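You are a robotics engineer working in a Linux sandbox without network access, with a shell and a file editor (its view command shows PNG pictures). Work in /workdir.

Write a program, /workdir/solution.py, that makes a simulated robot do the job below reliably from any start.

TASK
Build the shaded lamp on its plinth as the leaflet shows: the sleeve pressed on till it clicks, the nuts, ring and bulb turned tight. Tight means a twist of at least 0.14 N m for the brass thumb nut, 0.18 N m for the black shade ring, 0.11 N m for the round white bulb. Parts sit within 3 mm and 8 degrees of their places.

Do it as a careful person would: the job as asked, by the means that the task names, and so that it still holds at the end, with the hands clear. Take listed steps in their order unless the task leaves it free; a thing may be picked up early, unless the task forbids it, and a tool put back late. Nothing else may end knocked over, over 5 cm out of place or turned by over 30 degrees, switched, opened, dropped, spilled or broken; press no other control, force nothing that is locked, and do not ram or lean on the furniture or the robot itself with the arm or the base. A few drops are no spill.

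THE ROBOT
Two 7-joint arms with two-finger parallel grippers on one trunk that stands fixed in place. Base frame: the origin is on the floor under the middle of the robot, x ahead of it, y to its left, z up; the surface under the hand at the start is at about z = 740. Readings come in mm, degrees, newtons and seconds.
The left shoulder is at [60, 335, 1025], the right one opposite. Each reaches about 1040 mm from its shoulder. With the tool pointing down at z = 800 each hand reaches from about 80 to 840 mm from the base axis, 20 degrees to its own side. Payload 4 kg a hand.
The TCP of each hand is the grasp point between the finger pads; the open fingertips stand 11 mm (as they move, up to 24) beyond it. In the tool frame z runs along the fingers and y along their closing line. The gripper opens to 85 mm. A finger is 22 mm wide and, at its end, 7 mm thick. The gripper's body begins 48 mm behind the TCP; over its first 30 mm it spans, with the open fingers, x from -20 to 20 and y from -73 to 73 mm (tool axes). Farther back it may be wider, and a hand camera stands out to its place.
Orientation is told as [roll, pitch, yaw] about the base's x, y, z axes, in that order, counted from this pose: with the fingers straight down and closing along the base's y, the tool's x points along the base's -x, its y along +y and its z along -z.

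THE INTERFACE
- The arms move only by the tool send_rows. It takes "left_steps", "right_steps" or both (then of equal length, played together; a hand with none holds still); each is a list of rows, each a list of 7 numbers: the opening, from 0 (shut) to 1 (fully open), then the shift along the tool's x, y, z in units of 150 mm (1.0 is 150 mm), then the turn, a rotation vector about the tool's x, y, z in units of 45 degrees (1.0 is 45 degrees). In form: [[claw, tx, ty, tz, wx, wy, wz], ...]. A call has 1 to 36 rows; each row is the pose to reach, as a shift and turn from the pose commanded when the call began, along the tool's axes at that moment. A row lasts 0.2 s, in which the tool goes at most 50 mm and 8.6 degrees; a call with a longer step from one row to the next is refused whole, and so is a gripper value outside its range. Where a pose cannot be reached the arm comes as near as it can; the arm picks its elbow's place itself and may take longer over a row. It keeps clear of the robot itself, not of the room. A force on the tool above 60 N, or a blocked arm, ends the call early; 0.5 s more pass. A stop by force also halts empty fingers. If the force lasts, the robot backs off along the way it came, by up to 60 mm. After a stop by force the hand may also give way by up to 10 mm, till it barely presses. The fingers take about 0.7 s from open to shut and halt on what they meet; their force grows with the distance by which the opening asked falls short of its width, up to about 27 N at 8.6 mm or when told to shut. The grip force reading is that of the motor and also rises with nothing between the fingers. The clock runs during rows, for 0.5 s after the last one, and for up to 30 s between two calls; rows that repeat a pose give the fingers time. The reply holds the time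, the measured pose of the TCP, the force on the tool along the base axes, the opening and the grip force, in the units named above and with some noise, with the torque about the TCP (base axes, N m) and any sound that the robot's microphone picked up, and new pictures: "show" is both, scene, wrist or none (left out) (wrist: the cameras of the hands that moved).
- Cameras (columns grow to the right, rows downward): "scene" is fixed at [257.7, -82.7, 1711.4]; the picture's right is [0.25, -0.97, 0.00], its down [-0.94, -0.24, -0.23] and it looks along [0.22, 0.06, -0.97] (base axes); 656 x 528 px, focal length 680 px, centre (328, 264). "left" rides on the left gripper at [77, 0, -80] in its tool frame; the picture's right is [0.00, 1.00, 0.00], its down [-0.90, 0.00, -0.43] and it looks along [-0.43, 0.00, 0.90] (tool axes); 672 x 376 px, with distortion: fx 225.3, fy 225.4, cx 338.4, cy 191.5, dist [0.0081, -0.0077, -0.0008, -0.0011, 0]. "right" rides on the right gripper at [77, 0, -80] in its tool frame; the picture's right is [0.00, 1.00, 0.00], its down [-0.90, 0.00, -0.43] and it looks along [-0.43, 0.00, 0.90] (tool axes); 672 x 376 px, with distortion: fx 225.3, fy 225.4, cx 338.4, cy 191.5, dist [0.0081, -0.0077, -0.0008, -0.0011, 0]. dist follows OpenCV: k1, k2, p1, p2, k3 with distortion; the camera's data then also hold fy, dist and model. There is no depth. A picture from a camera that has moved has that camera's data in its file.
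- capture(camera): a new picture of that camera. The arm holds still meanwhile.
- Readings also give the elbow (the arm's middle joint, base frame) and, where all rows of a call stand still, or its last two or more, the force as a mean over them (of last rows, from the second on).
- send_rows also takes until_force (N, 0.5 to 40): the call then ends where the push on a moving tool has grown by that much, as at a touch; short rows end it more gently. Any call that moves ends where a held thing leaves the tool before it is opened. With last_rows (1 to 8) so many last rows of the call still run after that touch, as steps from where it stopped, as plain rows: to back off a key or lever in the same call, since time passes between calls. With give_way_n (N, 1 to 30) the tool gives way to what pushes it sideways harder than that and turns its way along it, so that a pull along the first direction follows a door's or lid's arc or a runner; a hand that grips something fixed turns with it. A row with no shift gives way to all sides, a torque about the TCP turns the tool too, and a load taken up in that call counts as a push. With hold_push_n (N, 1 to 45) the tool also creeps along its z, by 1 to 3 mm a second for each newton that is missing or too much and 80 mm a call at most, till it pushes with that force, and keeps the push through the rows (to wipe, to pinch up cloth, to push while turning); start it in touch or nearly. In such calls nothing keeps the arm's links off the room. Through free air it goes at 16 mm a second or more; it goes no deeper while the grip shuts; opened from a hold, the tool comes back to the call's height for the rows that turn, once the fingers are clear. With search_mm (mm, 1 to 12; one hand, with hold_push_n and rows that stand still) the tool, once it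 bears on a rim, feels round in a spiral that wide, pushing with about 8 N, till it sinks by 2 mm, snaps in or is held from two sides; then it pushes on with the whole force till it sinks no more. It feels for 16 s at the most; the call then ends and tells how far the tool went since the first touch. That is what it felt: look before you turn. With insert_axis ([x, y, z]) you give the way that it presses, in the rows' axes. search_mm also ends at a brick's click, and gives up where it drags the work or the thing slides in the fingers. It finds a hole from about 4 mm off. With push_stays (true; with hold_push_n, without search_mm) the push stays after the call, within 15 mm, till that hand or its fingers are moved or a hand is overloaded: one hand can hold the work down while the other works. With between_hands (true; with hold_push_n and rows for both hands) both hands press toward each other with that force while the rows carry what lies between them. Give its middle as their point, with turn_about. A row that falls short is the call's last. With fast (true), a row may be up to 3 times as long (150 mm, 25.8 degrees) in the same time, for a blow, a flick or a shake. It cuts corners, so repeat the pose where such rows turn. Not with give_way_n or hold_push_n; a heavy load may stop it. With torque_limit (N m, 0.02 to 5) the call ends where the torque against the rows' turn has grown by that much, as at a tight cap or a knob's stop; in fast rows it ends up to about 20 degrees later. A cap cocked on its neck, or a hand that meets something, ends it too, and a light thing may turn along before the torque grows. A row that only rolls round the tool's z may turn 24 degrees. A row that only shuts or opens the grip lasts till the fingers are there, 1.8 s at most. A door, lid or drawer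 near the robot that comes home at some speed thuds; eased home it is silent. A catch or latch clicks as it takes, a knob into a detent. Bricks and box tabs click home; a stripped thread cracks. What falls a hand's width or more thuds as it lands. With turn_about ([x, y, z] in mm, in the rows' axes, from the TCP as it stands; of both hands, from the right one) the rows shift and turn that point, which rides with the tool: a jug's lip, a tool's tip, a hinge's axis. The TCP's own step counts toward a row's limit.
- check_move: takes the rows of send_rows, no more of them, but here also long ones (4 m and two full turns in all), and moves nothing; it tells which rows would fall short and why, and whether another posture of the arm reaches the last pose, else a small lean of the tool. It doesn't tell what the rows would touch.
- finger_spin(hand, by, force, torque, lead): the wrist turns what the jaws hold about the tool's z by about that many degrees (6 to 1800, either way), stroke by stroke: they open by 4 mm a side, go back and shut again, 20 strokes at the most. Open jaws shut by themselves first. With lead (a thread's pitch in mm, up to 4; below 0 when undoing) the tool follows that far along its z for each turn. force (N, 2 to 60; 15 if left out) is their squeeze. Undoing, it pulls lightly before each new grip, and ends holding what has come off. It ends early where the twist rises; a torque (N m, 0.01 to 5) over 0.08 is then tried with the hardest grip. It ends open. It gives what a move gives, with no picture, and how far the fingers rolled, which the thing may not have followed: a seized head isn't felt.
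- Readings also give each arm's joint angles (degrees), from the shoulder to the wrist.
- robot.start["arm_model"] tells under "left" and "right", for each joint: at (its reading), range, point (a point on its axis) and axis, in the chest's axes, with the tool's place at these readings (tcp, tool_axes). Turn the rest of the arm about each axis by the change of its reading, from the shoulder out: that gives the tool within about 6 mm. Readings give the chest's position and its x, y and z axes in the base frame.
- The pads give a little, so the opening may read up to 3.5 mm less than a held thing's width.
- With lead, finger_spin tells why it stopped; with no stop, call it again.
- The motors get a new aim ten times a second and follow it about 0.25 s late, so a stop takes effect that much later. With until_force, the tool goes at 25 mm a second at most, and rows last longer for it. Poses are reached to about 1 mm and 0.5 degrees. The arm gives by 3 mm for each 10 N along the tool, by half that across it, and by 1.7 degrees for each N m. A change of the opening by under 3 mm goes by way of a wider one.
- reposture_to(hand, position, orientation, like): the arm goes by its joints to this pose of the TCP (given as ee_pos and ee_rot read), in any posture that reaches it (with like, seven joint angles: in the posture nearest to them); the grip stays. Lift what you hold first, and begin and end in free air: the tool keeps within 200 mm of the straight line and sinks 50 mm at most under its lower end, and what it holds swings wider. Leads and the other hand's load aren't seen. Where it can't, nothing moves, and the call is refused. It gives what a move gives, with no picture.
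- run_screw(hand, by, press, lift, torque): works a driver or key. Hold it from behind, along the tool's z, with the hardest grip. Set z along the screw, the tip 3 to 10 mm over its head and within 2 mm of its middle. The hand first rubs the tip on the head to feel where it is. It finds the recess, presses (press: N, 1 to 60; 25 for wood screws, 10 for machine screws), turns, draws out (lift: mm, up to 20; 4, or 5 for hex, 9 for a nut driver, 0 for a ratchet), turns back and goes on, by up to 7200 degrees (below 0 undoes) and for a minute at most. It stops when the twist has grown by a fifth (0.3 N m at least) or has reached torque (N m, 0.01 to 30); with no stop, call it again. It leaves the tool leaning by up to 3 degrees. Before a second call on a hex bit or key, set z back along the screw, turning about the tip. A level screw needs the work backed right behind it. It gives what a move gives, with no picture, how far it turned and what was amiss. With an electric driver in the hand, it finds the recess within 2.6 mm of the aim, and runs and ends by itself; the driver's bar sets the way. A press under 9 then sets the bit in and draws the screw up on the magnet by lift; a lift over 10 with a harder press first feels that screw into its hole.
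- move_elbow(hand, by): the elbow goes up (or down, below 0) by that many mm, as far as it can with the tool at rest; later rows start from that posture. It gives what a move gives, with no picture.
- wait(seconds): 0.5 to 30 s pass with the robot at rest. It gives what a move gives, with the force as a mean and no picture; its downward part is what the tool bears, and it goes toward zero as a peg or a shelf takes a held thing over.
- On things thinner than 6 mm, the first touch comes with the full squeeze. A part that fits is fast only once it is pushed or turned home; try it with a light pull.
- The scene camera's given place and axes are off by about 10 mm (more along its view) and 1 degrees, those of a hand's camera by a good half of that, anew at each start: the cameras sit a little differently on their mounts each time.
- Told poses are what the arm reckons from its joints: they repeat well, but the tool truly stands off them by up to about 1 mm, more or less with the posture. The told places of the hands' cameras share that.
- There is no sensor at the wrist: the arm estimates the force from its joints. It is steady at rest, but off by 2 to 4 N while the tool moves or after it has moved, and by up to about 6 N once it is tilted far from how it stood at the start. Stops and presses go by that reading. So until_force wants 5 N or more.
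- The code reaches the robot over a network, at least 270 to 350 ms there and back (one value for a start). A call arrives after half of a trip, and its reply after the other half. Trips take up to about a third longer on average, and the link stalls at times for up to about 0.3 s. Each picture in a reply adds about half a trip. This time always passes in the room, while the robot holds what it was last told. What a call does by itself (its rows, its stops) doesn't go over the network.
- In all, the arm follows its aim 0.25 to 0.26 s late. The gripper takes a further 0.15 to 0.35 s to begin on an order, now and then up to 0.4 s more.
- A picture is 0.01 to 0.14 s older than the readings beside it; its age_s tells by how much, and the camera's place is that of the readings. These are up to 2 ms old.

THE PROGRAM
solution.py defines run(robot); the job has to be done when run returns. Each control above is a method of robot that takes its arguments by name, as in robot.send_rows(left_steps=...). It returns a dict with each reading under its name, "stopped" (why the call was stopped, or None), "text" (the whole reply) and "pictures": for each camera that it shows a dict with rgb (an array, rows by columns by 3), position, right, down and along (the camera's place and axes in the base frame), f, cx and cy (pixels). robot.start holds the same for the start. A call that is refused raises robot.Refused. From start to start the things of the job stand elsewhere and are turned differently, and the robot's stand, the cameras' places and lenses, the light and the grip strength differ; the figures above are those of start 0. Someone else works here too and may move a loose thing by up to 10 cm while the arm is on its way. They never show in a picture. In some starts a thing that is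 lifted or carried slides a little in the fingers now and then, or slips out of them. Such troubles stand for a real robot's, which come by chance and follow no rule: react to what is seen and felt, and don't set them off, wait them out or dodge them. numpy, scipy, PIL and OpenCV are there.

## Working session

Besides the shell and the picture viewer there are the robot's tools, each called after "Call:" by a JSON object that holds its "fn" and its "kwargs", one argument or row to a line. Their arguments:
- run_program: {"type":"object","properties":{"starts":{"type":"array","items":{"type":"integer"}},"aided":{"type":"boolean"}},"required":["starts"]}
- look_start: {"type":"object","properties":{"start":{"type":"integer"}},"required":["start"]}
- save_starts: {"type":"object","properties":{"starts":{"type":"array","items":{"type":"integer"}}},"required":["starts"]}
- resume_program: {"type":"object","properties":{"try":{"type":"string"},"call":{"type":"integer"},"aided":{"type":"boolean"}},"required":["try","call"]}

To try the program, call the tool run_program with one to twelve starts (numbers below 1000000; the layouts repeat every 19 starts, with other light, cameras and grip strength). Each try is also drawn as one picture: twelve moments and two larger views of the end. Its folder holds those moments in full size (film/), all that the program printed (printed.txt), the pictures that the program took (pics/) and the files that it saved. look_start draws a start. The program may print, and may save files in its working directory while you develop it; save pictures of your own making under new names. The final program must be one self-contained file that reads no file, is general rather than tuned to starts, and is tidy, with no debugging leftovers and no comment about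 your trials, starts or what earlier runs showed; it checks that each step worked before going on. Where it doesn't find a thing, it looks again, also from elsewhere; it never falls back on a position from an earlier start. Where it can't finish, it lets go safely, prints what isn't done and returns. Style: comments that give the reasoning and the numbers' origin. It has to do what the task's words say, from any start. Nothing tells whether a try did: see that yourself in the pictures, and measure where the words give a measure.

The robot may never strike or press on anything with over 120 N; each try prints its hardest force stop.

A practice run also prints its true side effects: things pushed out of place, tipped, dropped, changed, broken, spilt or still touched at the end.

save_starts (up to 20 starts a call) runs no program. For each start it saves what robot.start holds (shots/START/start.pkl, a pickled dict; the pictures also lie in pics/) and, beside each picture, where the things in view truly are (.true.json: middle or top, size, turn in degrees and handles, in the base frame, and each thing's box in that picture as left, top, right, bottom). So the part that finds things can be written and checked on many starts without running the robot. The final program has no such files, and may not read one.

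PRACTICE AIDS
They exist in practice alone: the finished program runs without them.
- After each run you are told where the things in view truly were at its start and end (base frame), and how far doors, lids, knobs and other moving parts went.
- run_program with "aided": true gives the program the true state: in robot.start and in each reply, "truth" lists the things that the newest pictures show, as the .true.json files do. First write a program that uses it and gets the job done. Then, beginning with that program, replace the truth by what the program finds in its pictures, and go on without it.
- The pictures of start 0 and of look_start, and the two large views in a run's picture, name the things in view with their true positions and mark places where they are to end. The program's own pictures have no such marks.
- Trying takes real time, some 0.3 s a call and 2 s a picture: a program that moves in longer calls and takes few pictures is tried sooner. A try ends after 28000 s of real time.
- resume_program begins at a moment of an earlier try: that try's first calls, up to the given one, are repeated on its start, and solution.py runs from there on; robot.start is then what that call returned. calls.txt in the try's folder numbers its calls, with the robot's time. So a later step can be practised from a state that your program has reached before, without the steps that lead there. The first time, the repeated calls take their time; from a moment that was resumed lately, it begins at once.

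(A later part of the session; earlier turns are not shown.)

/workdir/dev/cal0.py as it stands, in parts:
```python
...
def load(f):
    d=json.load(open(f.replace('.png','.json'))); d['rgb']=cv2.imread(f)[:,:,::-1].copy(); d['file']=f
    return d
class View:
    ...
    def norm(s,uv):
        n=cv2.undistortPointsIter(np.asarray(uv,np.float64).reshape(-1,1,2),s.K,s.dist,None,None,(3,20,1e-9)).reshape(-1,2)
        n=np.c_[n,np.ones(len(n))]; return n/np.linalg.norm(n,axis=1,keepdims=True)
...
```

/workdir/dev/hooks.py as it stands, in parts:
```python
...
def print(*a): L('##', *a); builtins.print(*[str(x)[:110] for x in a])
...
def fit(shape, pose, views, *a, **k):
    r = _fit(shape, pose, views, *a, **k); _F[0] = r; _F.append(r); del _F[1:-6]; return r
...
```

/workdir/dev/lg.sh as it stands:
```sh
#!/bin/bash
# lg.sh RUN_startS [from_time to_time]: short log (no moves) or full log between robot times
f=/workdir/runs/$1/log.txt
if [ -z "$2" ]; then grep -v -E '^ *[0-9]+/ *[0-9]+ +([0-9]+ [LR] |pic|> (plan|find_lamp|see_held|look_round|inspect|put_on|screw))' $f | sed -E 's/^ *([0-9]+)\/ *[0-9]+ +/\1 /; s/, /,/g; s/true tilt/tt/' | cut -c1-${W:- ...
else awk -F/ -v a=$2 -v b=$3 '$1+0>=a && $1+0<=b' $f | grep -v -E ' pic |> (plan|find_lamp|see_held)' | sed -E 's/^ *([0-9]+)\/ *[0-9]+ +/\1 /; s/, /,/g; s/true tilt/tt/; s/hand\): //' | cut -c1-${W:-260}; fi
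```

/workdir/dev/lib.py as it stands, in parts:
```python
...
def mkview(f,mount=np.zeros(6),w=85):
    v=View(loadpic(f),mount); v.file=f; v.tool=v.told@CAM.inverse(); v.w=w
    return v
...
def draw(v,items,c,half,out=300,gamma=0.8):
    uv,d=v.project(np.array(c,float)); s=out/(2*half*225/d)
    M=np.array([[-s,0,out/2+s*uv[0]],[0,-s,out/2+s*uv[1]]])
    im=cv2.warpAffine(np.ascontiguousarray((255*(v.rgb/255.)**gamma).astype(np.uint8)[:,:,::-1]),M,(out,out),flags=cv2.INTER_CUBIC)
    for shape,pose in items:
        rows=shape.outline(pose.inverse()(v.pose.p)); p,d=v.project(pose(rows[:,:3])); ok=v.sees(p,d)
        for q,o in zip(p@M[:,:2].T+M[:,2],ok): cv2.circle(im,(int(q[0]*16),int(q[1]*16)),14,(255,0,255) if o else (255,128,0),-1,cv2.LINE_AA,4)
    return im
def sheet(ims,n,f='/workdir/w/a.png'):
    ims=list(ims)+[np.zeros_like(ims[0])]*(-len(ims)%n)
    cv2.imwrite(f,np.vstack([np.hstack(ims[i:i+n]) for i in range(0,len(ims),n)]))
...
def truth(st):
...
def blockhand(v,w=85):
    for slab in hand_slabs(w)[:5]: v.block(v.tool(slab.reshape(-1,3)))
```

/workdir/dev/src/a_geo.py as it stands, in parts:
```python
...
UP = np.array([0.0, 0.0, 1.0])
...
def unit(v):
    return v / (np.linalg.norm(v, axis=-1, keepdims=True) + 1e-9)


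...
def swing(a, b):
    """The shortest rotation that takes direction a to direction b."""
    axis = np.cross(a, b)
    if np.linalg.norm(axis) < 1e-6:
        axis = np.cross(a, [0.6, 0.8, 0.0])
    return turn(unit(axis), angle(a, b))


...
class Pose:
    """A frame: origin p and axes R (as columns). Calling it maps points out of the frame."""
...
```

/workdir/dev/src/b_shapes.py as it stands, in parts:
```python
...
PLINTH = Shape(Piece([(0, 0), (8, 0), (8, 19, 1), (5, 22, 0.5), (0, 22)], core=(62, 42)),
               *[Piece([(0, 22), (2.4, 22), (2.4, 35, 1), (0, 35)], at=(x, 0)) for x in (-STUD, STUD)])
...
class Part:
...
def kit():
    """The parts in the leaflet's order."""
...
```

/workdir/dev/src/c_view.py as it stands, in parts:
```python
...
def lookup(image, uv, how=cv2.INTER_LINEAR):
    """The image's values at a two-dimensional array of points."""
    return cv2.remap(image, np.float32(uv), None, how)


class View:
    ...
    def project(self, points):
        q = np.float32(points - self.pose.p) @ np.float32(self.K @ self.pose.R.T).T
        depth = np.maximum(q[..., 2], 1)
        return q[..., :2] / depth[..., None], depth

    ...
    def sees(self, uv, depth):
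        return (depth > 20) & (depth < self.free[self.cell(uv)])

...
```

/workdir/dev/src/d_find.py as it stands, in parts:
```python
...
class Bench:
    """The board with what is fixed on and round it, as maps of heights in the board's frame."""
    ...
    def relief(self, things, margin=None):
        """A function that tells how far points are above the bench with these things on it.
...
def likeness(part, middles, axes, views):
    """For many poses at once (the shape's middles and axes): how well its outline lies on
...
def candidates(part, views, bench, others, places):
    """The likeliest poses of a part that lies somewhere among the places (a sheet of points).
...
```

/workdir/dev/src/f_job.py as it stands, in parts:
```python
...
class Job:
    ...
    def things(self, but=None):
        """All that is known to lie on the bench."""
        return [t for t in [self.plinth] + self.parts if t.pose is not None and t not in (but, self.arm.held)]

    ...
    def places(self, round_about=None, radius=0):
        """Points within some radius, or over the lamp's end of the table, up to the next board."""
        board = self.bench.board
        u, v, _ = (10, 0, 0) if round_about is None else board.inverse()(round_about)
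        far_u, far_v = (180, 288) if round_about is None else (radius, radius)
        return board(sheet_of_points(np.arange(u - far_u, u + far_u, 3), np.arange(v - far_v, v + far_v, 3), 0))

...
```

```bash
cd /workdir; W=190 dev/lg.sh 031_start118 | grep -v PROOF | awk '$1>1380' | head -50
```

```text
1381 < find_lamp holder moved [0.0,-0.0,0.0] 0.14deg share 0.64 n 454 [425.5,60.5,780.9] tilt 0 | err [0.5,-0.5,-0.1] tt 0
1381 < inspect left -0.1 shares [0.58,0.58,0.56] [425.4,60.5,807.7] tilt 0 | err [0.4,-0.5,-0.3] tt 0
1381 ## The sleeve is on.
1381 === mount shade at call 758
1381 > pick_up shade
1381 < plan right final True lean 49 grasp [67.6,-0.0,28.0] open 10 picktilt 49 posture [-94.4,73.6,305.2] -> [425.4,60.5,805.3] tilt 0 posture [-68.1,68.7,334.0]
1392 locate shade (10,10) [412.8,-116.3,762.3] tilt 0 | err [1.8,-0.3,-0.7] tt 0 0.3s
1392 < plan right final True lean 49 grasp [67.6,-0.0,28.0] open 10 picktilt 49 posture [-94.4,73.6,305.5] -> [425.4,60.5,805.3] tilt 0 posture [-68.1,68.7,334.0]
1407 < see_held moved [-0.8,2.1,-0.8] 1.9deg shares [0.93,0.75,0.17,0.14] [426.3,60.3,859.1] tilt 2 | err [2.3,-0.7,0.1] tt 2
1407 < find_lamp sleeve moved [0.1,0.3,0.0] 0.00deg share 0.55 n 399 [425.5,60.8,807.7] tilt 0 | err [0.5,-0.2,-0.3] tt 0
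1424 < find_lamp sleeve moved [-0.1,0.2,0.0] 0.00deg share 0.43 n 590 [425.4,61.0,807.7] tilt 0 | err [0.4,-0.0,-0.3] tt 0
1424 < inspect left -0.0 shares [0.9,0.9,0.83] [425.4,61.0,815.8] tilt 0 | err [1.4,-0.0,-0.2] tt 0
1424 ## The shade is on.
1424 === mount shade ring at call 787
1424 > pick_up shade ring
1424 < plan right final True lean 0 grasp [0.0,0.0,26.2] open 73 picktilt 0 posture [6.9,40.3,435.8] -> [425.4,61.0,806.4] tilt 0 posture [3.8,57.5,551.1]
1433 locate shade ring (10,10) [263.6,46.4,758.7] tilt 0 | err [0.6,0.4,0.7] tt 0 0.8s
1433 < plan right final True lean 0 grasp [0.0,0.0,26.2] open 73 picktilt 0 posture [6.9,40.4,436.6] -> [425.4,61.0,806.4] tilt 0 posture [3.8,57.5,551.1]
1450 < see_held moved [-0.0,0.3,0.8] 0.0deg shares [0.55,0.54,0.18,0.54] [426.5,60.7,852.0] tilt 0 | err [0.5,-0.3,0.0] tt 1
1450 < find_lamp sleeve moved [-0.1,0.2,0.0] 0.00deg share 0.30 n 451 [425.3,61.2,807.7] tilt 0 | err [0.3,0.2,-0.3] tt 0
1462 < find_lamp sleeve moved [-0.0,0.4,0.0] 0.00deg share 0.44 n 445 [425.2,61.6,807.7] tilt 0 | err [0.2,0.6,-0.3] tt 0
1462 < inspect left 8.0 shares [0.32,0.23,0.55] [425.2,61.6,820.8] tilt 0 | err [0.2,0.6,-0.2] tt 0
1467 > find_axis shade ring
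1473 < find_axis [425.42  60.45] was [425.2,61.6,814.4] z 814.0 share 0.53 [425.4,60.4,820.4] tilt 0 | err [0.4,-0.6,-0.6] tt 0
1542 < screw tight True left -0.1
1547 < find_lamp sleeve moved [-0.1,-0.9,-0.0] 0.00deg share 0.42 n 439 [425.2,60.7,807.7] tilt 0 | err [0.2,-0.3,-0.3] tt 0
1547 < inspect left 0.3 shares [0.56,0.53,0.32] [425.2,60.7,813.1] tilt 0 | err [0.2,-0.3,0.1] tt 0
1547 ## The shade ring is on.
1547 === mount bulb at call 853
1547 > pick_up bulb
1547 ! plan neither hand can get at the bulb
1547 ! pick_up neither hand can get at the bulb
1547 ## The bulb is not on yet: neither hand can get at the bulb.
1547 > recover
1547 > straighten
1567 === mount bulb at call 855
1567 > pick_up bulb
1567 ! plan neither hand can get at the bulb
1567 ! pick_up neither hand can get at the bulb
1567 ## The bulb is not on yet: neither hand can get at the bulb.
1567 > recover
1567 > straighten
1575 === mount bulb at call 857
1575 > pick_up bulb
1575 ! plan neither hand can get at the bulb
1575 ! pick_up neither hand can get at the bulb
1575 ## The bulb is not on yet: neither hand can get at the bulb.
1575 ## Stopped: 3 tries at the bulb failed. Not done: bulb
1575 > recover
1575 > straighten
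```

```bash
cd /workdir; grep -E 'locate bulb|< survey' runs/031_start118/log.txt | cut -c1-220; ls runs/031_start118 runs/031_start118/film | head -40 | tr '\n' ' '; cat > w/q.py <<'EOF'
import cv2,glob,numpy as np
fs=sorted(glob.glob('/workdir/runs/031_start118/film/*'))
ims=[cv2.imread(f) for f in fs]
print([ (f.split('/')[-1],i.shape) for f,i in zip(fs,ims)][:3])
ims=[cv2.resize(i,(400,int(400*i.shape[0]/i.shape[1]))) for i in ims[:12] if i.shape==ims[0].shape]
ims+= [ims[0]*0]*(12-len(ims))
cv2.imwrite('/workdir/w/a.png',np.vstack([np.hstack(ims[i:i+4]) for i in range(0,12,4)]))
EOF
python w/q.py; grep -i -E 'heard' runs/031_start118/log.txt | cut -c1-200
```

```text
  52/ 121   locate bulb (120, 192) [571.3, -46.4, 772.2] tilt 38 | err [334.3, 0.6, -6.8] true tilt 0 7.4s
  52/ 162  < survey board [375.2, 59.5, 740.0] foot [ 1.5402e+02 -5.0000e-02] mounts [[2.0, 1.9, 8.5, 0.0, 0.5, 0.4], [6.1, -0.2, 1.1, 0.0, -0.2, -0.5]] plinth [425.2, 59.6, 752.6]
runs/031_start118: calls.txt film film.png log.txt pics printed.txt solution.py state_295.pkl state_34.pkl state_52.pkl state_551.pkl state_699.pkl state_728.pkl state_758.pkl state_787.pkl state_853.pkl state_855.pkl state_857.pkl state_87.pkl  runs/031_start118/film: 00_0s.png 01_33s.png 02_112s.png 03_162s.png 04_256s.png 05_360s.png 06_557s.png 07_762s.png 08_939s.png 09_1103s.png 10_1364s.png 11_1586s.png [('00_0s.png', (400, 640, 3)), ('01_33s.png', (400, 640, 3)), ('02_112s.png', (400, 640, 3))]
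1370/2535    749 R 5 f18 [425.0, 59.9, 832.9] [0.1, 0.0, -91.5] F [-2.8, -4.8, 11.3] Tz 0.06 w 39.6 35.0 j [54, 29]  ['heard: snap']
1390/2558    763 R 4  [264.9, -138.4, 817.7] [49.0, 0.0, -104.8] F [-0.6, -1.2, 0.7] Tz 0.25 w 10.3 0.0 j [45, -97]  ['heard: thud']
```

```bash
cd /workdir; echo 121; W=200 dev/lg.sh 031_start121 | grep -v PROOF | awk '$1>640' | grep -v -E 'find_lamp|inspect|straighten' | head -22; echo 124; W=200 dev/lg.sh 031_start124 | awk '$1>100' | grep -v -E 'find_lamp|inspect|straighten'| head -40
```

```text
121
689 < screw tight True left -1.2
696 ## The thumb nut is on.
696 === mount thumb nut at call 391
696 > pick_up thumb nut
704 < plan left final False lean 60 grasp [-14.2,0.0,25.4] open 40 picktilt 13 posture [-129.9,74.4,643.0] -> [419.7,95.9,753.5] tilt 15 posture [50.0,48.8,480.3]
710 off [0.5,1.5,0.1]
715 off [0.7,-0.6,-1.5]
715 locate thumb nut (10,10) [605.1,114.8,752.0] tilt 67 | err [-1.9,-2.2,2.0] tt 65 0.5s
715 check ['left hand would fall short: row 27,28,29,30,31,32,33,34 (row 27: joint 7 at its end (1 is at the shoulder); short by 2.0 mm and 83.0 degrees; another posture of th']
715 check ['left hand would fall short: row 27,28,29,30,31,32,33,34 (row 27: joint 7 at its end (1 is at the shoulder); short by 2.0 mm and 83.0 degrees; another posture of th']
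715 check ['left hand would fall short: row 27,28,29,30,31,32,33,34 (row 27: joint 7 at its end (1 is at the shoulder); short by 2.0 mm and 83.0 degrees; another posture of th']
715 check ['left hand would fall short: row 28,29,30,31 (row 28: joint 6,7 at its end (1 is at the shoulder); short by 1.0 mm and 89.0 degrees; another posture of the arm reaches']
715 < plan left final False lean 60 grasp [-14.2,0.0,25.4] open 40 picktilt 15 posture [-132.1,81.8,667.2] -> [437.5,148.9,753.6] tilt 15 posture [-8.9,69.5,345.6]
727 > set_down
729 ! set_down stopped in row 7 (left hand): the held thing left the tool; the commanded pose is now the measured one
729 ## The thumb nut is not on yet: stopped in row 7 (left hand): the held thing left the tool; the commanded pose is now the measured one.
729 > recover
734 === mount thumb nut at call 411
734 > pick_up thumb nut
734 < plan left final False lean 50 grasp [16.1,0.0,21.5] open 40 picktilt 10 posture [38.2,75.3,630.7] -> [419.7,95.9,754.4] tilt 15 posture [-118.5,41.8,464.3]
750 locate thumb nut (10,10) NONE 0.5s
750 locate thumb nut (87,87) [631.3,119.0,744.4] tilt 5 | err [-1.7,-0.0,-1.6] tt 180 0.4s
124
111 < see_held moved [0.0,0.0,-1.2] 0.0deg shares [0.48,0.28,0.13,0.48] [611.0,59.4,813.0] tilt 0 | err [-0.0,-0.6,1.0] tt 0
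125 ## The holder is on.
125 === mount thumb nut at call 65
125 > pick_up thumb nut
125 < plan left final True lean 0 grasp [-4.0,0.0,29.0] open 40 picktilt 0 posture [11.6,45.6,486.3] -> [642.7,27.7,780.4] tilt 0 posture [-19.9,72.2,669.0]
135 locate thumb nut (10,10) [488.2,124.4,758.0] tilt 0 | err [-0.8,0.4,-0.0] tt 0 0.5s
135 < plan left final True lean 0 grasp [-4.0,0.0,29.0] open 40 picktilt 0 posture [11.7,45.5,485.7] -> [642.7,27.7,780.4] tilt 0 posture [-19.9,72.2,669.0]
147 ! put_on stopped in row 11 (left hand): the held thing left the tool; the commanded pose is now the measured one
147 ## The thumb nut is not on yet: stopped in row 11 (left hand): the held thing left the tool; the commanded pose is now the measured one.
147 > recover
156 === mount thumb nut at call 80
156 > pick_up thumb nut
156 < plan left final True lean 0 grasp [-4.0,0.0,29.0] open 40 picktilt 0 posture [-101.6,68.4,632.7] -> [642.7,27.7,780.4] tilt 0 posture [-19.9,72.2,669.0]
164 off [-1.4,0.3,-1.2]
166 locate thumb nut (10,10) [573.8,16.3,771.5] tilt 111 | err [54.8,-13.7,13.5] tt 180 0.6s
166 < plan left final False lean 70 grasp [21.6,0.0,15.9] open 30 picktilt 41 posture [-44.7,76.7,590.4] -> [645.4,-60.8,755.2] tilt 15 posture [134.1,69.1,571.6]
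172 off [-1.2,-0.8,-0.4]
179 locate thumb nut (10,10) [554.1,15.6,762.3] tilt 26 | err [35.1,-14.4,4.3] tt 180 0.7s
179 < plan left final False lean 0 grasp [-4.0,0.0,29.0] open 40 picktilt 26 posture [-110.6,68.0,634.3] -> [494.7,105.6,752.1] tilt 0 posture [-107.4,46.3,493.2]
195 locate thumb nut (10,10) NONE 0.6s
195 locate thumb nut (87,87) [572.0,-149.1,762.9] tilt 61 | err [-6.0,14.9,12.9] tt 58 0.7s
195 < plan left final False lean 30 grasp [11.5,0.0,27.9] open 40 picktilt 37 posture [-19.6,70.9,647.8] -> [494.7,105.6,752.1] tilt 0 posture [-101.9,36.9,483.6]
209 off [1.5,1.0,0.7]
213 locate thumb nut (10,10) NONE 0.7s
213 locate thumb nut (87,87) NONE 0.3s
235 locate thumb nut (120,192) [519.2,29.7,765.0] tilt 135 | err [0.2,-0.3,7.0] tt 180 1.1s
235 < plan left final False lean 120 grasp [-14.2,0.0,-9.4] open 40 picktilt 15 posture [91.8,44.3,497.7] -> [498.9,109.8,764.5] tilt 100 posture [70.3,53.7,540.9]
249 off [0.8,-0.2,1.8]
252 ! pick_up the fingers closed to 12.1 mm on the thumb nut
252 ## The thumb nut is not on yet: the fingers closed to 12.1 mm on the thumb nut.
252 > recover
265 === mount thumb nut at call 136
265 > pick_up thumb nut
265 < plan left final False lean 120 grasp [14.2,0.0,-9.4] open 40 picktilt 15 posture [-88.2,44.3,497.7] -> [498.9,109.8,764.5] tilt 100 posture [-109.7,53.7,540.9]
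273 off [-0.9,1.8,-0.5]
275 off [-0.4,0.3,-1.4]
277 locate thumb nut (10,10) NONE 0.6s
277 locate thumb nut (87,87) [567.1,18.0,776.3] tilt 121 | err [48.1,-12.0,18.3] tt 180 0.4s
277 < plan left final False lean 90 grasp [21.0,0.0,8.0] open 40 picktilt 31 posture [-50.2,71.7,588.6] -> [496.3,111.4,762.6] tilt 90 posture [-48.0,46.9,496.9]
294 locate thumb nut (10,10) [559.2,19.9,773.8] tilt 147 | err [40.2,-10.1,15.8] tt 180 0.7s
```

```bash
cd /workdir; W=190 dev/lg.sh 031_start124 135 149 | grep -v -E 'plan|locate'; echo; W=190 dev/lg.sh 031_start121 716 730 | grep -v -E 'plan|locate|check'; echo; grep -B6 -m1 'left the tool' runs/031_start126/log.txt | cut -c1-190;  grep -B5 -m1 '! put_on' runs/031_start130/log.txt | cut -c1-190; ls runs/031_start124/pics | tail -40 | grep png | tr '\n' ' '
```

```text
135 72 L 2  [491.9,121.1,836.0] [0.1,0.1,135.0] F [0.7,-0.8,-1.1] Tz 0.0 w 40.5 0.1 j [47,24]  
139 75 L 1  [490.9,120.8,836.1] [0.1,0.1,135.0] F [0.2,-1.8,-0.2] Tz -0.08 w 40.5 0.1 j [46,24]  
142 76 L 14 f9 [490.8,121.4,780.8] [0.1,0.1,135.0] F [-0.2,-2.2,-1.1] Tz 0.15 w 40.5 0.1 j [39,25]  
144 77 L 1  [490.7,121.4,780.9] [0.1,0.1,135.0] F [-0.3,-1.9,-0.8] Tz 0.07 w 22.0 30.0 j [39,25]  
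144 > put_on thumb nut
147 78 L 11  [585.5,-4.5,834.2] [0.0,-0.2,119.9] F [-0.6,-2.2,-1.4] Tz 0.02 w 0.0 23.2 j [66,30] row 11 (left the held thing left the tool; cmd is now the measured one 
147 ! put_on stopped in row 11 (left the held thing left the tool; the commanded pose is now the measured one
147 ## The thumb nut is not on yet: stopped in row 11 (left the held thing left the tool; the commanded pose is now the measured one.
147 > recover
147 > straighten

721 406 L 1  [624.8,97.7,825.2] [13.7,5.5,8.6] F [-0.2,-2.9,0.3] Tz 0.04 w 39.9 0.1 j [87,138]  
725 407 L 14 f9 [618.3,111.2,771.8] [13.7,5.5,8.6] F [2.0,-1.7,0.9] Tz 0.07 w 39.9 0.1 j [79,136]  
727 408 L 1  [617.6,111.8,771.9] [13.7,5.5,8.6] F [1.2,-0.2,0.2] Tz 0.09 w 21.7 29.5 j [79,136]  
727 > set_down
729 409 L 16  [592.6,114.0,826.7] [14.3,-1.2,10.6] F [-0.9,-0.7,1.6] Tz -0.06 w 0.0 22.5 j [72,129] row 7 (left the held thing left the tool; cmd is now the measured one 
729 ! set_down stopped in row 7 (left the held thing left the tool; the commanded pose is now the measured one
729 ## The thumb nut is not on yet: stopped in row 7 (left the held thing left the tool; the commanded pose is now the measured one.
729 > recover
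729 > straighten

  92/ 208  > plan holder
  92/ 209  < plan left final True lean 0 grasp [0.0, 0.0, 23.8] open 62 picktilt 0 posture [-40.6, 35.5, 383.9] -> [425.2, 60.6, 774.5] tilt 0 posture [-21.6, 45.2, 464.4]
  96/ 210    45 L 1  [432.6, 262.6, 830.9] [0.0, -0.1, 84.5] F [0.8, 0.5, -0.3] Tz 0.04 w 62.4 0.0 j [36, 78]  
  99/ 214    46 L 14 f9 [431.8, 262.8, 775.4] [0.1, -0.1, 84.5] F [0.3, 0.5, 0.9] Tz -0.07 w 62.4 0.1 j [26, 76]  
 101/ 217    47 L 1  [432.0, 262.8, 775.7] [0.0, -0.1, 84.5] F [0.7, -0.2, 1.0] Tz -0.06 w 44.0 29.1 j [26, 76]  
 101/ 217  > put_on holder
 104/ 221    48 L 13  [449.9, 199.1, 809.3] [-0.1, 0.0, 85.9] F [0.0, -1.3, 1.3] Tz 0.01 w 0.0 24.1 j [35, 70] row 8 (left hand): the held thing left the tool; cmd is now the measured one 
1382/2397    761 L 14 f9 [465.6, -150.0, 778.9] [-48.8, -0.2, 59.8] F [0.6, 0.7, 1.1] Tz 0.02 w 9.4 0.1 j [-24, 46]  
1382/2397       off [-1.6, 0.8, -1.2]
1383/2399    762 L 1  [466.1, -150.7, 779.7] [-48.9, -0.2, 59.8] F [0.2, 0.5, 0.9] Tz 0.1 w 2.3 36.1 j [-24, 46]  
1383/2399  > put_on shade
1387/2405    763 L 12  [536.0, -52.4, 873.9] [-48.8, 0.2, 133.5] F [-0.1, -0.3, 0.2] Tz 0.25 w 0.0 32.0 j [68, 5] row 12 (left hand): the held thing left the tool; cmd is now the measured on
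1387/2405  ! put_on stopped in row 12 (left hand): the held thing left the tool; the commanded pose is now the measured one
118_left.png 123_left.png 125_left.png 127_left.png 131_left.png 133_left.png 135_left.png 139_left.png 141_left.png 143_left.png 145_left.png 147_left.png 150_left.png 152_left.png 168_left.png 170_left.png 172_left.png 176_left.png 178_left.png 180_left.png 
```

```bash
cd /workdir; ls runs/031_start124/pics | grep png | tr '\n' ' '; echo; ls runs/031_start121/pics | grep png | tail -14| tr '\n' ' '; cat > w/q.py <<'EOF'
exec(open('/workdir/dev/lib.py').read())
def views(run,lo,hi):
    s=pickle.load(open(sorted(glob.glob(f'/workdir/runs/{run}/state_*.pkl'))[0],'rb')); out=[]
    for f in sorted(glob.glob(f'/workdir/runs/{run}/pics/*.png')):
        n,side=os.path.basename(f)[:-4].split('_')
        if side!='scene' and lo<=int(n)<=hi:
            m,mat=s['arms'][side=='right'][:2]; v=mkview(f,m); v.mat=mat; blockhand(v,40); out.append(v)
    return out
a=views('031_start124',83,92)[:3]+views('031_start124',130,136)[:3]; b=views('031_start121',410,440)[:3]+views('031_start121',395,404)[:3]
sheet([draw(v,[],[519,30,758],45,250) for v in a]+[draw(v,[],[633,119,746],25,250) for v in b[:3]]+[draw(v,[],[607,117,750],25,250) for v in b[3:]],6)
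EOF
python w/q.py
```

```text
000_left.png 000_right.png 000_scene.png 002_left.png 004_right.png 009_left.png 011_left.png 014_left.png 016_left.png 018_left.png 021_left.png 024_left.png 029_right.png 032_right.png 034_right.png 037_right.png 039_right.png 042_right.png 044_right.png 050_left.png 053_left.png 055_left.png 063_left.png 066_left.png 068_left.png 076_left.png 079_left.png 081_left.png 086_left.png 088_left.png 090_left.png 104_left.png 106_left.png 109_left.png 113_left.png 116_left.png 118_left.png 123_left.png 125_left.png 127_left.png 131_left.png 133_left.png 135_left.png 139_left.png 141_left.png 143_left.png 145_left.png 147_left.png 150_left.png 152_left.png 168_left.png 170_left.png 172_left.png 176_left.png 178_left.png 180_left.png 
385_right.png 387_right.png 433_right.png 435_right.png 437_right.png 443_left.png 445_left.png 447_left.png 462_left.png 465_left.png 467_left.png 470_left.png 472_left.png 474_left.png 
```

```bash
cd /workdir; cat >> dev/lib.py <<'EOF'
def views(run,lo,hi,w=40):
    s=pickle.load(open(sorted(glob.glob(f'/workdir/runs/{run}/state_*.pkl'))[0],'rb')); out=[]
    for f in sorted(glob.glob(f'/workdir/runs/{run}/pics/*.png')):
        n,side=os.path.basename(f)[:-4].split('_')
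        if side!='scene' and lo<=int(n)<=hi:
            m,mat=s['arms'][side=='right'][:2]; v=mkview(f,m); v.mat=mat; blockhand(v,w); out.append(v)
    return out
EOF
cat > w/q.py <<'EOF'
exec(open('/workdir/dev/lib.py').read())
a=views('031_start124',104,109)+views('031_start124',148,152)+views('031_start124',168,168); b=views('031_start121',470,474)+views('031_start121',443,447)
sheet([draw(v,[],[519,30,758],65 if k<3 else 30,250) for k,v in enumerate(a)]+[draw(v,[],[633,119,746],25,250) for v in b[:3]]+[draw(v,[],[607,117,750],25,250) for v in b[3:]],6)
EOF
python w/q.py
```

```text
(no output)
```

View /workdir/w/a.png

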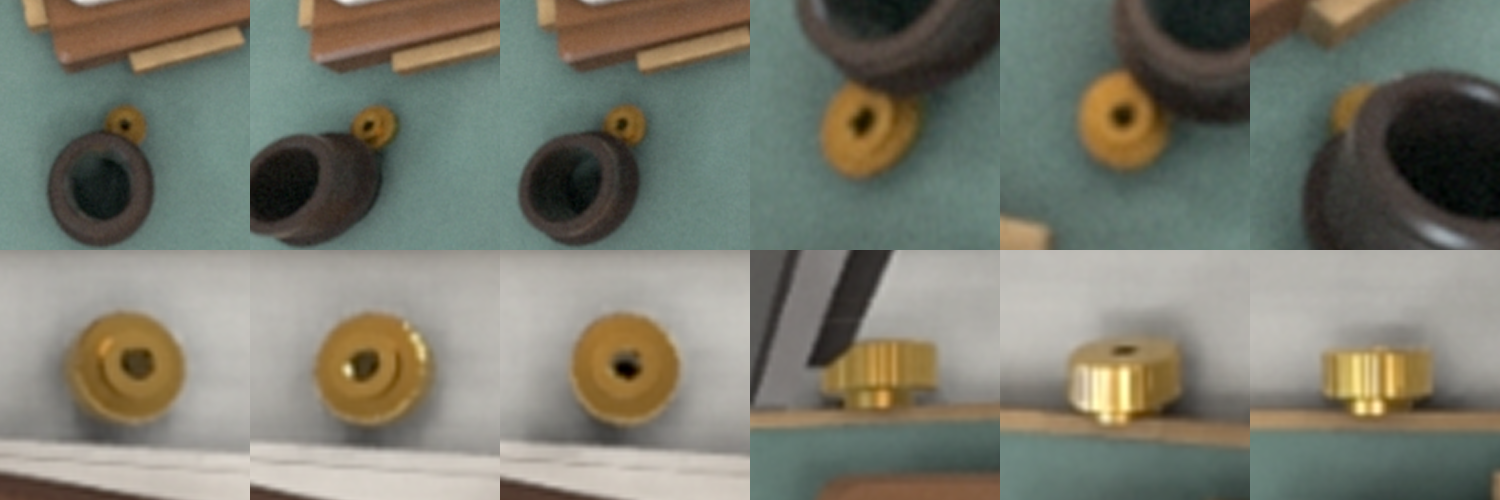

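```bash
cd /workdir; cat >> dev/lib.py <<'EOF'
def loadstate(run,n=None):
    fs=sorted(glob.glob(f'/workdir/runs/{run}/state_*.pkl'),key=lambda f:int(f.split('_')[-1][:-4]))
    s=pickle.load(open(fs[0] if n is None else f'/workdir/runs/{run}/state_{n}.pkl','rb')); P=lambda p:None if p is None else Pose(*p); b=P(s['board'])
    j=Job.__new__(Job); j.parts=kit(); j.plinth=Part('plinth',PLINTH,'wood',(0,0,0),0,None,home=True); j.arm=type('A',(),{'held':None})
    y=np.linspace(-100,100,40); j.bench=Bench(b,b(np.c_[s['foot'][0]+s['foot'][1]*y+50*math.tan(math.radians(36)),y,0*y+50]))
    for t,(p,*r) in zip([j.plinth]+j.parts,s['things']): t.pose=P(p); t.placed,t.home,t.left,t.tight=r
    return j
def rate(part,pose,V,j):
    shape=part.shape; others=j.things(part); middle=pose(shape.middle)
    near=sorted((v for v in V if v.sees(*v.project(middle))),key=lambda v:np.linalg.norm(v.pose.p-middle))[:6]
    pose,share,amount=fit(shape,pose,near,(3,3,1),reach=3,covers=[o for o in others if o.shape is not PLINTH])
    sc,col=likeness(part,pose(shape.middle)[None],pose.R[None],V); gap=j.bench.relief(others)(pose(shape.rims)).min()
    return f'{pose(shape.middle).round(1)} tilt {pose.tilt:.0f} score {sc[0]:.2f} col {col[0]:.2f} share {share:.2f} amount {amount/max(len(near),1):.0f} n {len(near)} gap {gap:.1f}'
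def at(part,c,axis): R=swing(UP,unit(np.array(axis,float))); return Pose(np.array(c)-R@part.shape.middle,R)
EOF
cat > w/q.py <<'EOF'
exec(open('/workdir/dev/lib.py').read())
for run,n,k,lo,hi,c in (('031_start124',80,1,104,109,[519,30,758]),('031_start121',411,2,470,474,[633,119,746])):
    j=loadstate(run,n); part=j.parts[k]; V=views(run,lo,hi); print(run)
    for ax in (1,-1): print(' truth',rate(part,at(part,c,[0,0,ax]),V,j))
    for p in candidates(part,V,j.bench,j.things(part),j.places(np.array(c),130)): print('  cand',rate(part,p,V,j))
# colours: nut vs blocks
for st in range(114,133):
    d=sorted(glob.glob(f'/workdir/runs/01[567]_start{st}'))[-1]; s=pickle.load(open(f'/workdir/w/survey{st}.pkl','rb')); T,B=truth(st); b=Pose(*s['board']); o=[]
    for i,side in enumerate(('left','right')):
        V=[mkview(f,s['mounts'][i]) for f in sorted(glob.glob(f'{d}/pics/*_{side}.png'))[2:9]]
        P={'nut':np.array([np.array(t['centre'])+[7*np.cos(a),7*np.sin(a),3] for t in T if 'thumb nut' in t['name'] for a in range(6)]),'blk':b([[-5,y,22] for y in range(-25,26,10)]+[[50+x,76,22] for x in (-15,0,15)]+[[50+x,-76,22] for x in (-15,0,15)])}
        for k,pts in P.items():
            px=[]
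            for v in V:
                blockhand(v); uv,dd=v.project(pts[None]); ok=v.sees(uv,dd)&(dd<330); px.append(lookup(v.rgb,uv)[ok])
            px=np.vstack(px).astype(float)
            if len(px)>5:
                r,g,bb=np.log((px+6)/(s['mats'][i]+6)).T; o.append(f"{k} {np.median(r-g):.2f} {np.percentile(g-bb-0.55*(r-g),[20,50,80]).round(2)}")
    print(st,*o)
EOF
python w/q.py
```

```text
031_start124
 truth [518.4  29.5 756.9] tilt 4 score 0.86 col 0.73 share 0.50 amount 72 n 3 gap -17.8
 truth [518.3  29.7 757.9] tilt 176 score 0.81 col 0.73 share 0.50 amount 104 n 3 gap -17.7
  cand [565.6  24.8 770.7] tilt 110 score 0.75 col 0.41 share 0.51 amount 121 n 3 gap -5.1
  cand [561.7  22.9 773.4] tilt 70 score 0.73 col 0.46 share 0.38 amount 122 n 3 gap -0.4
  cand [584.    5.  773.4] tilt 113 score 0.73 col 0.37 share 0.45 amount 123 n 3 gap -1.9
  cand [556.9  28.2 772.4] tilt 67 score 0.74 col 0.41 share 0.38 amount 124 n 3 gap -1.4
  cand [394.1  85.9 775.1] tilt 178 score 0.68 col 0.33 share 0.36 amount 96 n 3 gap -1.1
  cand [580.7   3.3 774.3] tilt 69 score 0.69 col 0.37 share 0.32 amount 123 n 3 gap 0.4
  cand [396.5  85.9 777.1] tilt 10 score 0.70 col 0.34 share 0.34 amount 73 n 3 gap 0.8
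  cand [568.8  14.2 777.5] tilt 70 score 0.67 col 0.40 share 0.34 amount 119 n 3 gap 3.6
031_start121
 truth [631.6 118.9 743.9] tilt 3 score 1.01 col 0.64 share 0.57 amount 92 n 3 gap -2.4
 truth [631.5 118.9 746.2] tilt 177 score 0.97 col 0.69 share 0.55 amount 126 n 3 gap 0.0
  cand [631.2 119.1 744.2] tilt 8 score 1.04 col 0.66 share 0.57 amount 90 n 3 gap -2.6
  cand [631.5 118.9 746.3] tilt 177 score 0.97 col 0.69 share 0.55 amount 124 n 3 gap 0.1
  cand [631.5 117.4 747.2] tilt 23 score 1.01 col 0.68 share 0.49 amount 90 n 3 gap -0.6
  cand [632.6 117.6 747.7] tilt 22 score 0.93 col 0.67 share 0.43 amount 87 n 3 gap -0.2
  cand [632.8 120.7 748. ] tilt 20 score 0.94 col 0.65 share 0.42 amount 88 n 3 gap 0.3
  cand [631.3 118.8 746.9] tilt 43 score 0.82 col 0.69 share 0.40 amount 89 n 3 gap -2.0
  cand [631.1 119.4 751.8] tilt 59 score 0.78 col 0.76 share 0.26 amount 91 n 3 gap 1.4
  cand [632.7 119.6 749.2] tilt 146 score 0.77 col 0.75 share 0.34 amount 117 n 3 gap -1.6
114 nut 0.44 [0.39 0.44 0.5 ] blk 0.43 [0.04 0.07 0.08] nut 0.51 [0.45 0.54 0.55] blk 0.40 [0.04 0.07 0.08]
115 nut 0.50 [0.24 0.47 0.55] blk 0.44 [0.03 0.06 0.08] nut 0.37 [0.41 0.43 0.48] blk 0.41 [0.04 0.07 0.09]
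116 nut 0.51 [0.49 0.52 0.56] blk 0.43 [0.04 0.06 0.07] nut 0.51 [0.48 0.53 0.58] blk 0.42 [0.05 0.06 0.07]
117 nut 0.47 [0.41 0.46 0.52] blk 0.43 [0.02 0.06 0.08] nut 0.50 [0.39 0.46 0.53] blk 0.43 [0.03 0.05 0.07]
118 nut 0.45 [0.3  0.45 0.54] blk 0.42 [0.02 0.06 0.08] nut 0.39 [0.28 0.32 0.47] blk 0.40 [0.03 0.05 0.08]
119 nut 0.48 [0.48 0.54 0.6 ] blk 0.38 [0.07 0.09 0.11] nut 0.49 [0.47 0.51 0.54] blk 0.40 [0.05 0.08 0.09]
120 nut 0.47 [0.46 0.5  0.54] blk 0.39 [0.03 0.06 0.09] nut 0.47 [0.44 0.48 0.51] blk 0.40 [0.01 0.04 0.06]
121 nut 0.41 [0.32 0.39 0.48] blk 0.43 [0.02 0.06 0.07] nut 0.47 [0.2  0.38 0.51] blk 0.44 [0.02 0.04 0.05]
122 nut 0.42 [0.4  0.46 0.54] blk 0.42 [0.05 0.08 0.1 ] nut 0.31 [0.3  0.4  0.45] blk 0.40 [0.04 0.07 0.09]
123 nut 0.50 [0.4  0.45 0.49] blk 0.44 [0.03 0.06 0.08] nut 0.45 [0.37 0.44 0.49] blk 0.40 [0.04 0.07 0.09]
124 nut 0.47 [0.35 0.5  0.56] blk 0.40 [0.02 0.08 0.1 ] nut 0.45 [0.29 0.43 0.53] blk 0.42 [0.05 0.07 0.08]
125 nut 0.48 [0.22 0.45 0.51] blk 0.42 [0.03 0.06 0.08] nut 0.42 [0.33 0.43 0.56] blk 0.40 [0.03 0.05 0.07]
126 nut 0.42 [0.36 0.41 0.5 ] blk 0.43 [0.03 0.06 0.08] nut 0.43 [0.34 0.46 0.59] blk 0.39 [0.04 0.07 0.09]
127 nut 0.49 [0.25 0.45 0.5 ] blk 0.44 [0.02 0.06 0.07] nut 0.52 [0.47 0.52 0.55] blk 0.41 [0.05 0.08 0.09]
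128 nut 0.48 [0.43 0.5  0.56] blk 0.40 [0.07 0.09 0.09] nut 0.43 [0.34 0.44 0.59] blk 0.39 [0.05 0.07 0.09]
129 nut 0.42 [0.13 0.39 0.53] blk 0.42 [0.04 0.07 0.09] nut 0.33 [0.32 0.38 0.47] blk 0.42 [0.02 0.05 0.06]
130 nut 0.51 [0.34 0.51 0.59] blk 0.43 [0.05 0.07 0.09] nut 0.47 [0.33 0.43 0.56] blk 0.40 [0.04 0.07 0.08]
131 nut 0.50 [0.26 0.49 0.63] blk 0.44 [0.03 0.06 0.08] nut 0.49 [0.31 0.41 0.59] blk 0.44 [0.03 0.05 0.07]
132 nut 0.50 [0.41 0.49 0.55] blk 0.42 [0.04 0.07 0.09] nut 0.46 [0.42 0.47 0.55] blk 0.40 [0.06 0.07 0.09]
```

```bash
cd /workdir; f(){ sed -E 's/^ *([0-9]+)\/ *[0-9]+ +/\1 /; s/, /,/g; s/true tilt/tt/; s/hand\): //' | cut -c1-170; }; for s in 116 117 130; do echo "== $s"; grep '< find_axis' runs/031_start$s/log.txt | tail -4 | f | grep -B1 -A0 . | head -3; grep -B5 -A1 -m1 'heard: pop' runs/031_start$s/log.txt | f; done; echo 116 nut; grep -B14 -m1 'not on its seat' runs/031_start116/log.txt | grep -v -E 'pic|> ' | f; grep -E 'see_held|find_lamp hol|find_lamp pl' runs/031_start116/log.txt | sed -n 12,18p | f
```

```text
== 116
1225 < find_axis [425.37 -90.89] was [424.6,-91.8,814.4] z 814.4 share 0.46 [425.4,-90.9,820.8] tilt 0 | err [-0.6,-0.9,-0.2] tt 0
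1375 < find_axis [425.   -90.93] was [424.4,-90.5,808.2] z 808.1 share 0.44 [425.0,-91.0,847.4] tilt 0 | err [-1.0,-1.0,0.4] tt 0
1421 < find_axis [424.52 -91.18] was [424.4,-90.2,808.5] z 808.1 share 0.39 [424.5,-91.2,847.4] tilt 0 | err [-0.5,-1.2,0.4] tt 0
1375 746 L 15  [424.9,-90.2,874.1] [0.2,0.1,-104.9] F [-1.4,-0.3,-0.6] Tz 0.05 w 52.6 0.0 j [61,-118]  
1375 pic left
1375 < find_axis [425.   -90.93] was [424.4,-90.5,808.2] z 808.1 share 0.44 [425.0,-91.0,847.4] tilt 0 | err [-1.0,-1.0,0.4] tt 0
1377 748 L 1  [425.2,-91.3,874.4] [0.2,0.1,-105.2] F [-1.8,0.3,-0.5] Tz 0.09 w 52.6 0.0 j [61,-118]  
1378 749 L 1  [425.2,-91.2,874.4] [0.2,0.1,-105.2] F [-1.6,0.3,-0.5] Tz 0.08 w 44.9 1.7 j [61,-118]  
1384 750 L 25  [425.4,-91.0,874.5] [0.1,0.0,-45.1] F [-1.1,-1.5,-0.6] Tz 0.05 w 44.9 2.1 j [75,143]  ['heard: pop']
1385 751 L 1  [425.6,-91.2,874.5] [0.1,0.0,-45.0] F [-1.1,-1.7,-0.7] Tz 0.1 w 51.9 0.2 j [75,143]  
== 117
1023 < find_axis [526.34  59.1 ] was [525.5,60.4,814.9] z 814.6 share 0.51 [526.3,59.1,821.0] tilt 0 | err [0.3,0.1,-0.0] tt 0
1145 < find_axis [526.58  59.48] was [526.8,58.8,808.9] z 808.0 share 0.39 [526.6,59.5,847.2] tilt 0 | err [0.6,-0.5,0.2] tt 0
1243 < find_axis [525.56  60.45] was [525.7,60.0,799.0] z 799.2 share 0.39 [525.5,60.4,838.4] tilt 0 | err [-0.5,-0.6,0.4] tt 0
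1197 683 R 1  [526.7,59.2,866.9] [0.0,0.2,17.8] F [-0.7,-0.9,-0.7] Tz 0.18 w 44.9 33.5 j [77,133]  
1198 684 R 5  [526.7,58.9,867.0] [-0.1,0.3,8.5] F [-0.4,-0.9,-1.0] Tz 0.17 w 56.9 0.1 j [76,124] row 3 (right the held thing left the tool; cmd is now the measured one 
1199 685 R 1  [526.6,59.1,867.1] [-0.1,0.3,8.5] F [-0.5,-0.7,-0.9] Tz 0.18 w 52.0 0.0 j [76,124]  
1200 686 R 1  [526.9,60.5,865.9] [-0.1,0.3,8.5] F [-0.1,-1.2,-1.0] Tz 0.14 w 52.0 0.1 j [76,124]  
1201 687 R 1  [527.1,59.6,866.1] [-0.2,0.3,8.5] F [-1.3,-2.1,0.6] Tz 0.12 w 44.9 3.5 j [76,124]  
1203 688 R 5  [526.0,60.1,865.6] [-0.2,0.1,-41.8] F [-1.3,-1.4,0.1] Tz 0.11 w 44.9 3.7 j [72,79]  ['heard: pop']
1204 689 R 1  [526.8,60.0,865.8] [-0.2,0.2,-41.9] F [-1.0,-0.7,0.7] Tz 0.04 w 52.0 0.1 j [73,79]  
== 130
1500 < find_axis [524.96  11.88] was [524.8,13.0,814.3] z 813.9 share 0.51 [525.0,11.9,820.3] tilt 0 | err [-0.0,-0.1,-0.7] tt 0
1558 < find_axis [524.45  12.35] was [524.9,13.3,813.2] z 813.4 share 0.49 [524.4,12.3,819.8] tilt 0 | err [0.4,0.3,-0.2] tt 0
1589 < find_axis [524.84  11.99] was [525.4,13.2,813.4] z 813.4 share 0.50 [524.8,12.0,819.8] tilt 0 | err [-0.2,-0.0,-0.2] tt 0
1500 836 R 15  [524.8,13.1,841.5] [0.3,0.1,37.8] F [-0.7,0.9,-0.8] Tz -0.04 w 63.2 0.1 j [79,145]  
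1500 pic right
1500 < find_axis [524.96  11.88] was [524.8,13.0,814.3] z 813.9 share 0.51 [525.0,11.9,820.3] tilt 0 | err [-0.0,-0.1,-0.7] tt 0
1502 838 R 1  [525.4,12.2,841.0] [-0.1,-0.1,37.9] F [-2.1,-0.8,-1.0] Tz -0.02 w 63.2 0.0 j [79,145]  
1503 839 R 1  [525.5,11.9,841.2] [-0.1,0.0,37.9] F [-2.5,-1.9,-1.8] Tz -0.05 w 56.2 5.4 j [79,145]  
1509 840 R 25  [524.7,12.7,839.5] [0.2,0.0,97.8] F [-2.6,-0.6,0.3] Tz -0.02 w 56.2 5.8 j [59,-122]  ['heard: pop']
1510 841 R 1  [525.1,12.1,838.5] [0.3,0.0,98.0] F [-2.4,-0.5,-1.1] Tz -0.07 w 62.8 0.1 j [59,-122]  
116 nut
778 422 L 1  [426.1,-46.2,815.9] [0.0,-0.1,103.8] F [-0.5,-0.8,0.5] Tz -0.1 w 29.6 0.0 j [50,20]  
780 423 L 3  [425.6,-45.9,851.9] [0.0,0.0,103.8] F [-0.7,-0.2,-1.5] Tz -0.21 w 29.6 0.2 j [55,21]  
782 424 L 1  [425.6,-45.9,851.5] [0.0,-0.1,103.8] F [-0.2,-0.4,-0.9] Tz -0.04 w 60.5 0.0 j [55,21]  
783 425 L 2  [487.8,-28.8,847.0] [0.1,0.0,104.6] F [-1.4,-0.3,-0.3] Tz 0.05 w 60.5 0.0 j [58,27]  
785 427 L 4  [361.9,-62.5,847.4] [-0.3,-0.1,104.7] F [0.3,-1.1,0.4] Tz -0.05 w 60.5 0.0 j [50,13]  
787 429 L 2  [425.3,-46.3,846.4] [0.1,0.0,105.1] F [-1.6,-0.6,0.5] Tz -0.09 w 60.5 0.0 j [54,20]  
787 < find_lamp plinth moved [0.2,-0.0,0.0] 0.01deg share 0.58 n 893 [424.6,-90.5,770.0] tilt 0 | err [-0.4,-0.5,1.0] tt 0
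787 locate thumb nut (10,10) [428.7,-51.8,789.3] tilt 47 | err [-0.3,-0.8,0.3] tt 44 0.6s
787 < inspect left None shares [0.34,0.38,0.41] [428.7,-51.8,789.3] tilt 47 | err [-0.3,-0.8,0.3] tt 44
787 ## The thumb nut is not on yet: the thumb nut is not on its seat.
641 < find_lamp plinth moved [0.2,0.2,0.0] 0.08deg share 0.59 n 862 [424.7,-90.2,770.0] tilt 0 | err [-0.3,-0.2,1.0] tt 0
744 < find_lamp plinth moved [0.1,-0.3,0.0] 0.02deg share 0.58 n 1008 [424.8,-90.5,770.0] tilt 0 | err [-0.2,-0.5,1.0] tt 0
771 > see_held
771 < see_held moved [0.0,0.9,1.5] 0.0deg shares [0.65,0.65,0.25,0.64] [424.6,-46.0,809.5] tilt 0 | err [-1.4,1.0,-1.5] tt 0
771 < find_lamp plinth moved [-0.4,-0.0,0.0] 0.06deg share 0.58 n 876 [424.4,-90.5,770.0] tilt 0 | err [-0.6,-0.5,1.0] tt 0
787 < find_lamp plinth moved [0.2,-0.0,0.0] 0.01deg share 0.58 n 893 [424.6,-90.5,770.0] tilt 0 | err [-0.4,-0.5,1.0] tt 0
837 > see_held
```

```bash
cd /workdir; W=150 dev/lg.sh 031_start116 770 779 | grep -v -E 'plan|locate'; W=150 dev/lg.sh 031_start117 1145 1197 | grep -v -E 'plan|locate' | cut -d' ' -f2- | sed 's/ j .*row/ row/'
```

```text
771 418 L 3  [425.6,-46.1,834.3] [0.1,-0.1,103.8] F [-1.7,-0.7,-1.0] Tz -0.13 w 20.3 33.0 j [52,21]  
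771 < see_held moved [0.0,0.9,1.5] 0.0deg shares [0.65,0.65,0.25,0.64] [424.6,-46.0,809.5] tilt 0 | err [-1.4,1.0,-1.5] tt 0
771 < find_lamp plinth moved [-0.4,-0.0,0.0] 0.06deg share 0.58 n 876 [424.4,-90.5,770.0] tilt 0 | err [-0.6,-0.5,1.0] tt 0
774 420 L 1  [426.5,-45.6,822.1] [0.0,-0.1,103.8] F [-1.1,-1.6,-0.6] Tz -0.07 w 20.3 32.9 j [51,21]  
776 421 L 5 f6 [427.2,-45.8,816.0] [0.0,-0.1,103.8] F [-1.0,-1.2,1.9] Tz -0.01 w 20.3 32.7 j [50,20] row 5 (left TOUCH; cmd now lies on the row's line
778 422 L 1  [426.1,-46.2,815.9] [0.0,-0.1,103.8] F [-0.5,-0.8,0.5] Tz -0.1 w 29.6 0.0 j [50,20]  
664 R 15  [527.0,58.3,875.0] [0.3,0.0,-44.7] F [-0.9,-1.0,-0.7] Tz 0.16 w 52.4 0.2 j [73,76]  
< find_axis [526.58  59.48] was [526.8,58.8,808.9] z 808.0 share 0.39 [526.6,59.5,847.2] tilt 0 | err [0.6,-0.5,0.2] tt 0
666 R 6  [527.1,58.7,875.2] [0.2,-0.1,20.8] F [-1.0,0.0,-0.1] Tz 0.23 w 52.4 0.2 j [78,136]  
667 R 1  [526.1,59.1,875.2] [-0.2,0.2,20.8] F [0.6,0.5,-1.2] Tz 0.1 w 52.4 0.1 j [78,136]  
668 R 1  [526.3,59.4,875.1] [-0.3,0.2,20.9] F [-1.0,-1.0,-0.6] Tz 0.05 w 44.9 2.2 j [79,136]  
669 R 25  [526.7,58.8,874.3] [0.1,0.0,80.6] F [0.6,-0.9,-3.7] Tz 0.12 w 44.9 1.9 j [68,-133]  
670 R 1  [526.6,59.0,875.4] [0.1,0.0,80.7] F [-0.2,-0.1,0.5] Tz 0.09 w 51.1 0.1 j [69,-133]  
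671 R 25  [526.2,59.5,874.7] [-0.3,0.2,18.5] F [-0.3,-0.3,-0.3] Tz -0.02 w 51.1 0.0 j [78,134]  
672 R 1  [526.3,59.7,872.1] [0.1,0.0,18.3] F [-1.0,-0.3,0.6] Tz -0.04 w 51.1 0.1 j [77,133]  
673 R 1  [526.7,59.3,872.5] [0.1,0.0,18.3] F [-1.1,-1.6,0.2] Tz -0.01 w 44.9 3.3 j [77,133]  
674 R 25  [526.6,59.2,870.7] [0.1,0.0,78.1] F [0.0,0.5,-5.5] Tz 0.0 w 44.9 2.7 j [68,-135]  
off [0.0,-0.3,-1.5]
675 R 1  [526.8,59.3,870.9] [0.1,0.0,78.2] F [-0.3,-0.5,-0.7] Tz -0.12 w 52.0 0.1 j [68,-135]  
676 R 25  [527.0,59.7,871.6] [0.1,0.0,17.7] F [-0.5,-0.1,-0.6] Tz -0.15 w 52.0 0.0 j [77,133]  
677 R 1  [526.4,59.6,869.2] [0.1,0.0,17.7] F [-1.2,-0.8,-0.5] Tz 0.06 w 52.0 0.0 j [77,132]  
678 R 1  [526.6,59.4,869.7] [0.0,0.0,17.7] F [-0.7,-0.7,0.6] Tz 0.02 w 44.9 3.8 j [77,132]  
679 R 25  [526.9,59.8,868.9] [0.0,0.3,77.5] F [-0.4,-0.2,-3.0] Tz 0.01 w 44.9 3.5 j [68,-135]  
680 R 1  [526.3,59.5,869.6] [0.0,0.1,77.5] F [-0.3,-1.3,0.1] Tz 0.13 w 52.0 0.0 j [68,-135]  
681 R 26  [526.5,58.7,869.2] [0.0,-0.1,18.0] F [0.8,-1.3,-1.3] Tz -0.09 w 52.0 0.1 j [77,133]  
682 R 1  [526.2,59.9,866.1] [0.0,-0.1,17.8] F [-0.4,-0.1,0.1] Tz 0.12 w 52.0 0.0 j [76,133]  
683 R 1  [526.7,59.2,866.9] [0.0,0.2,17.8] F [-0.7,-0.9,-0.7] Tz 0.18 w 44.9 33.5 j [77,133]  
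```

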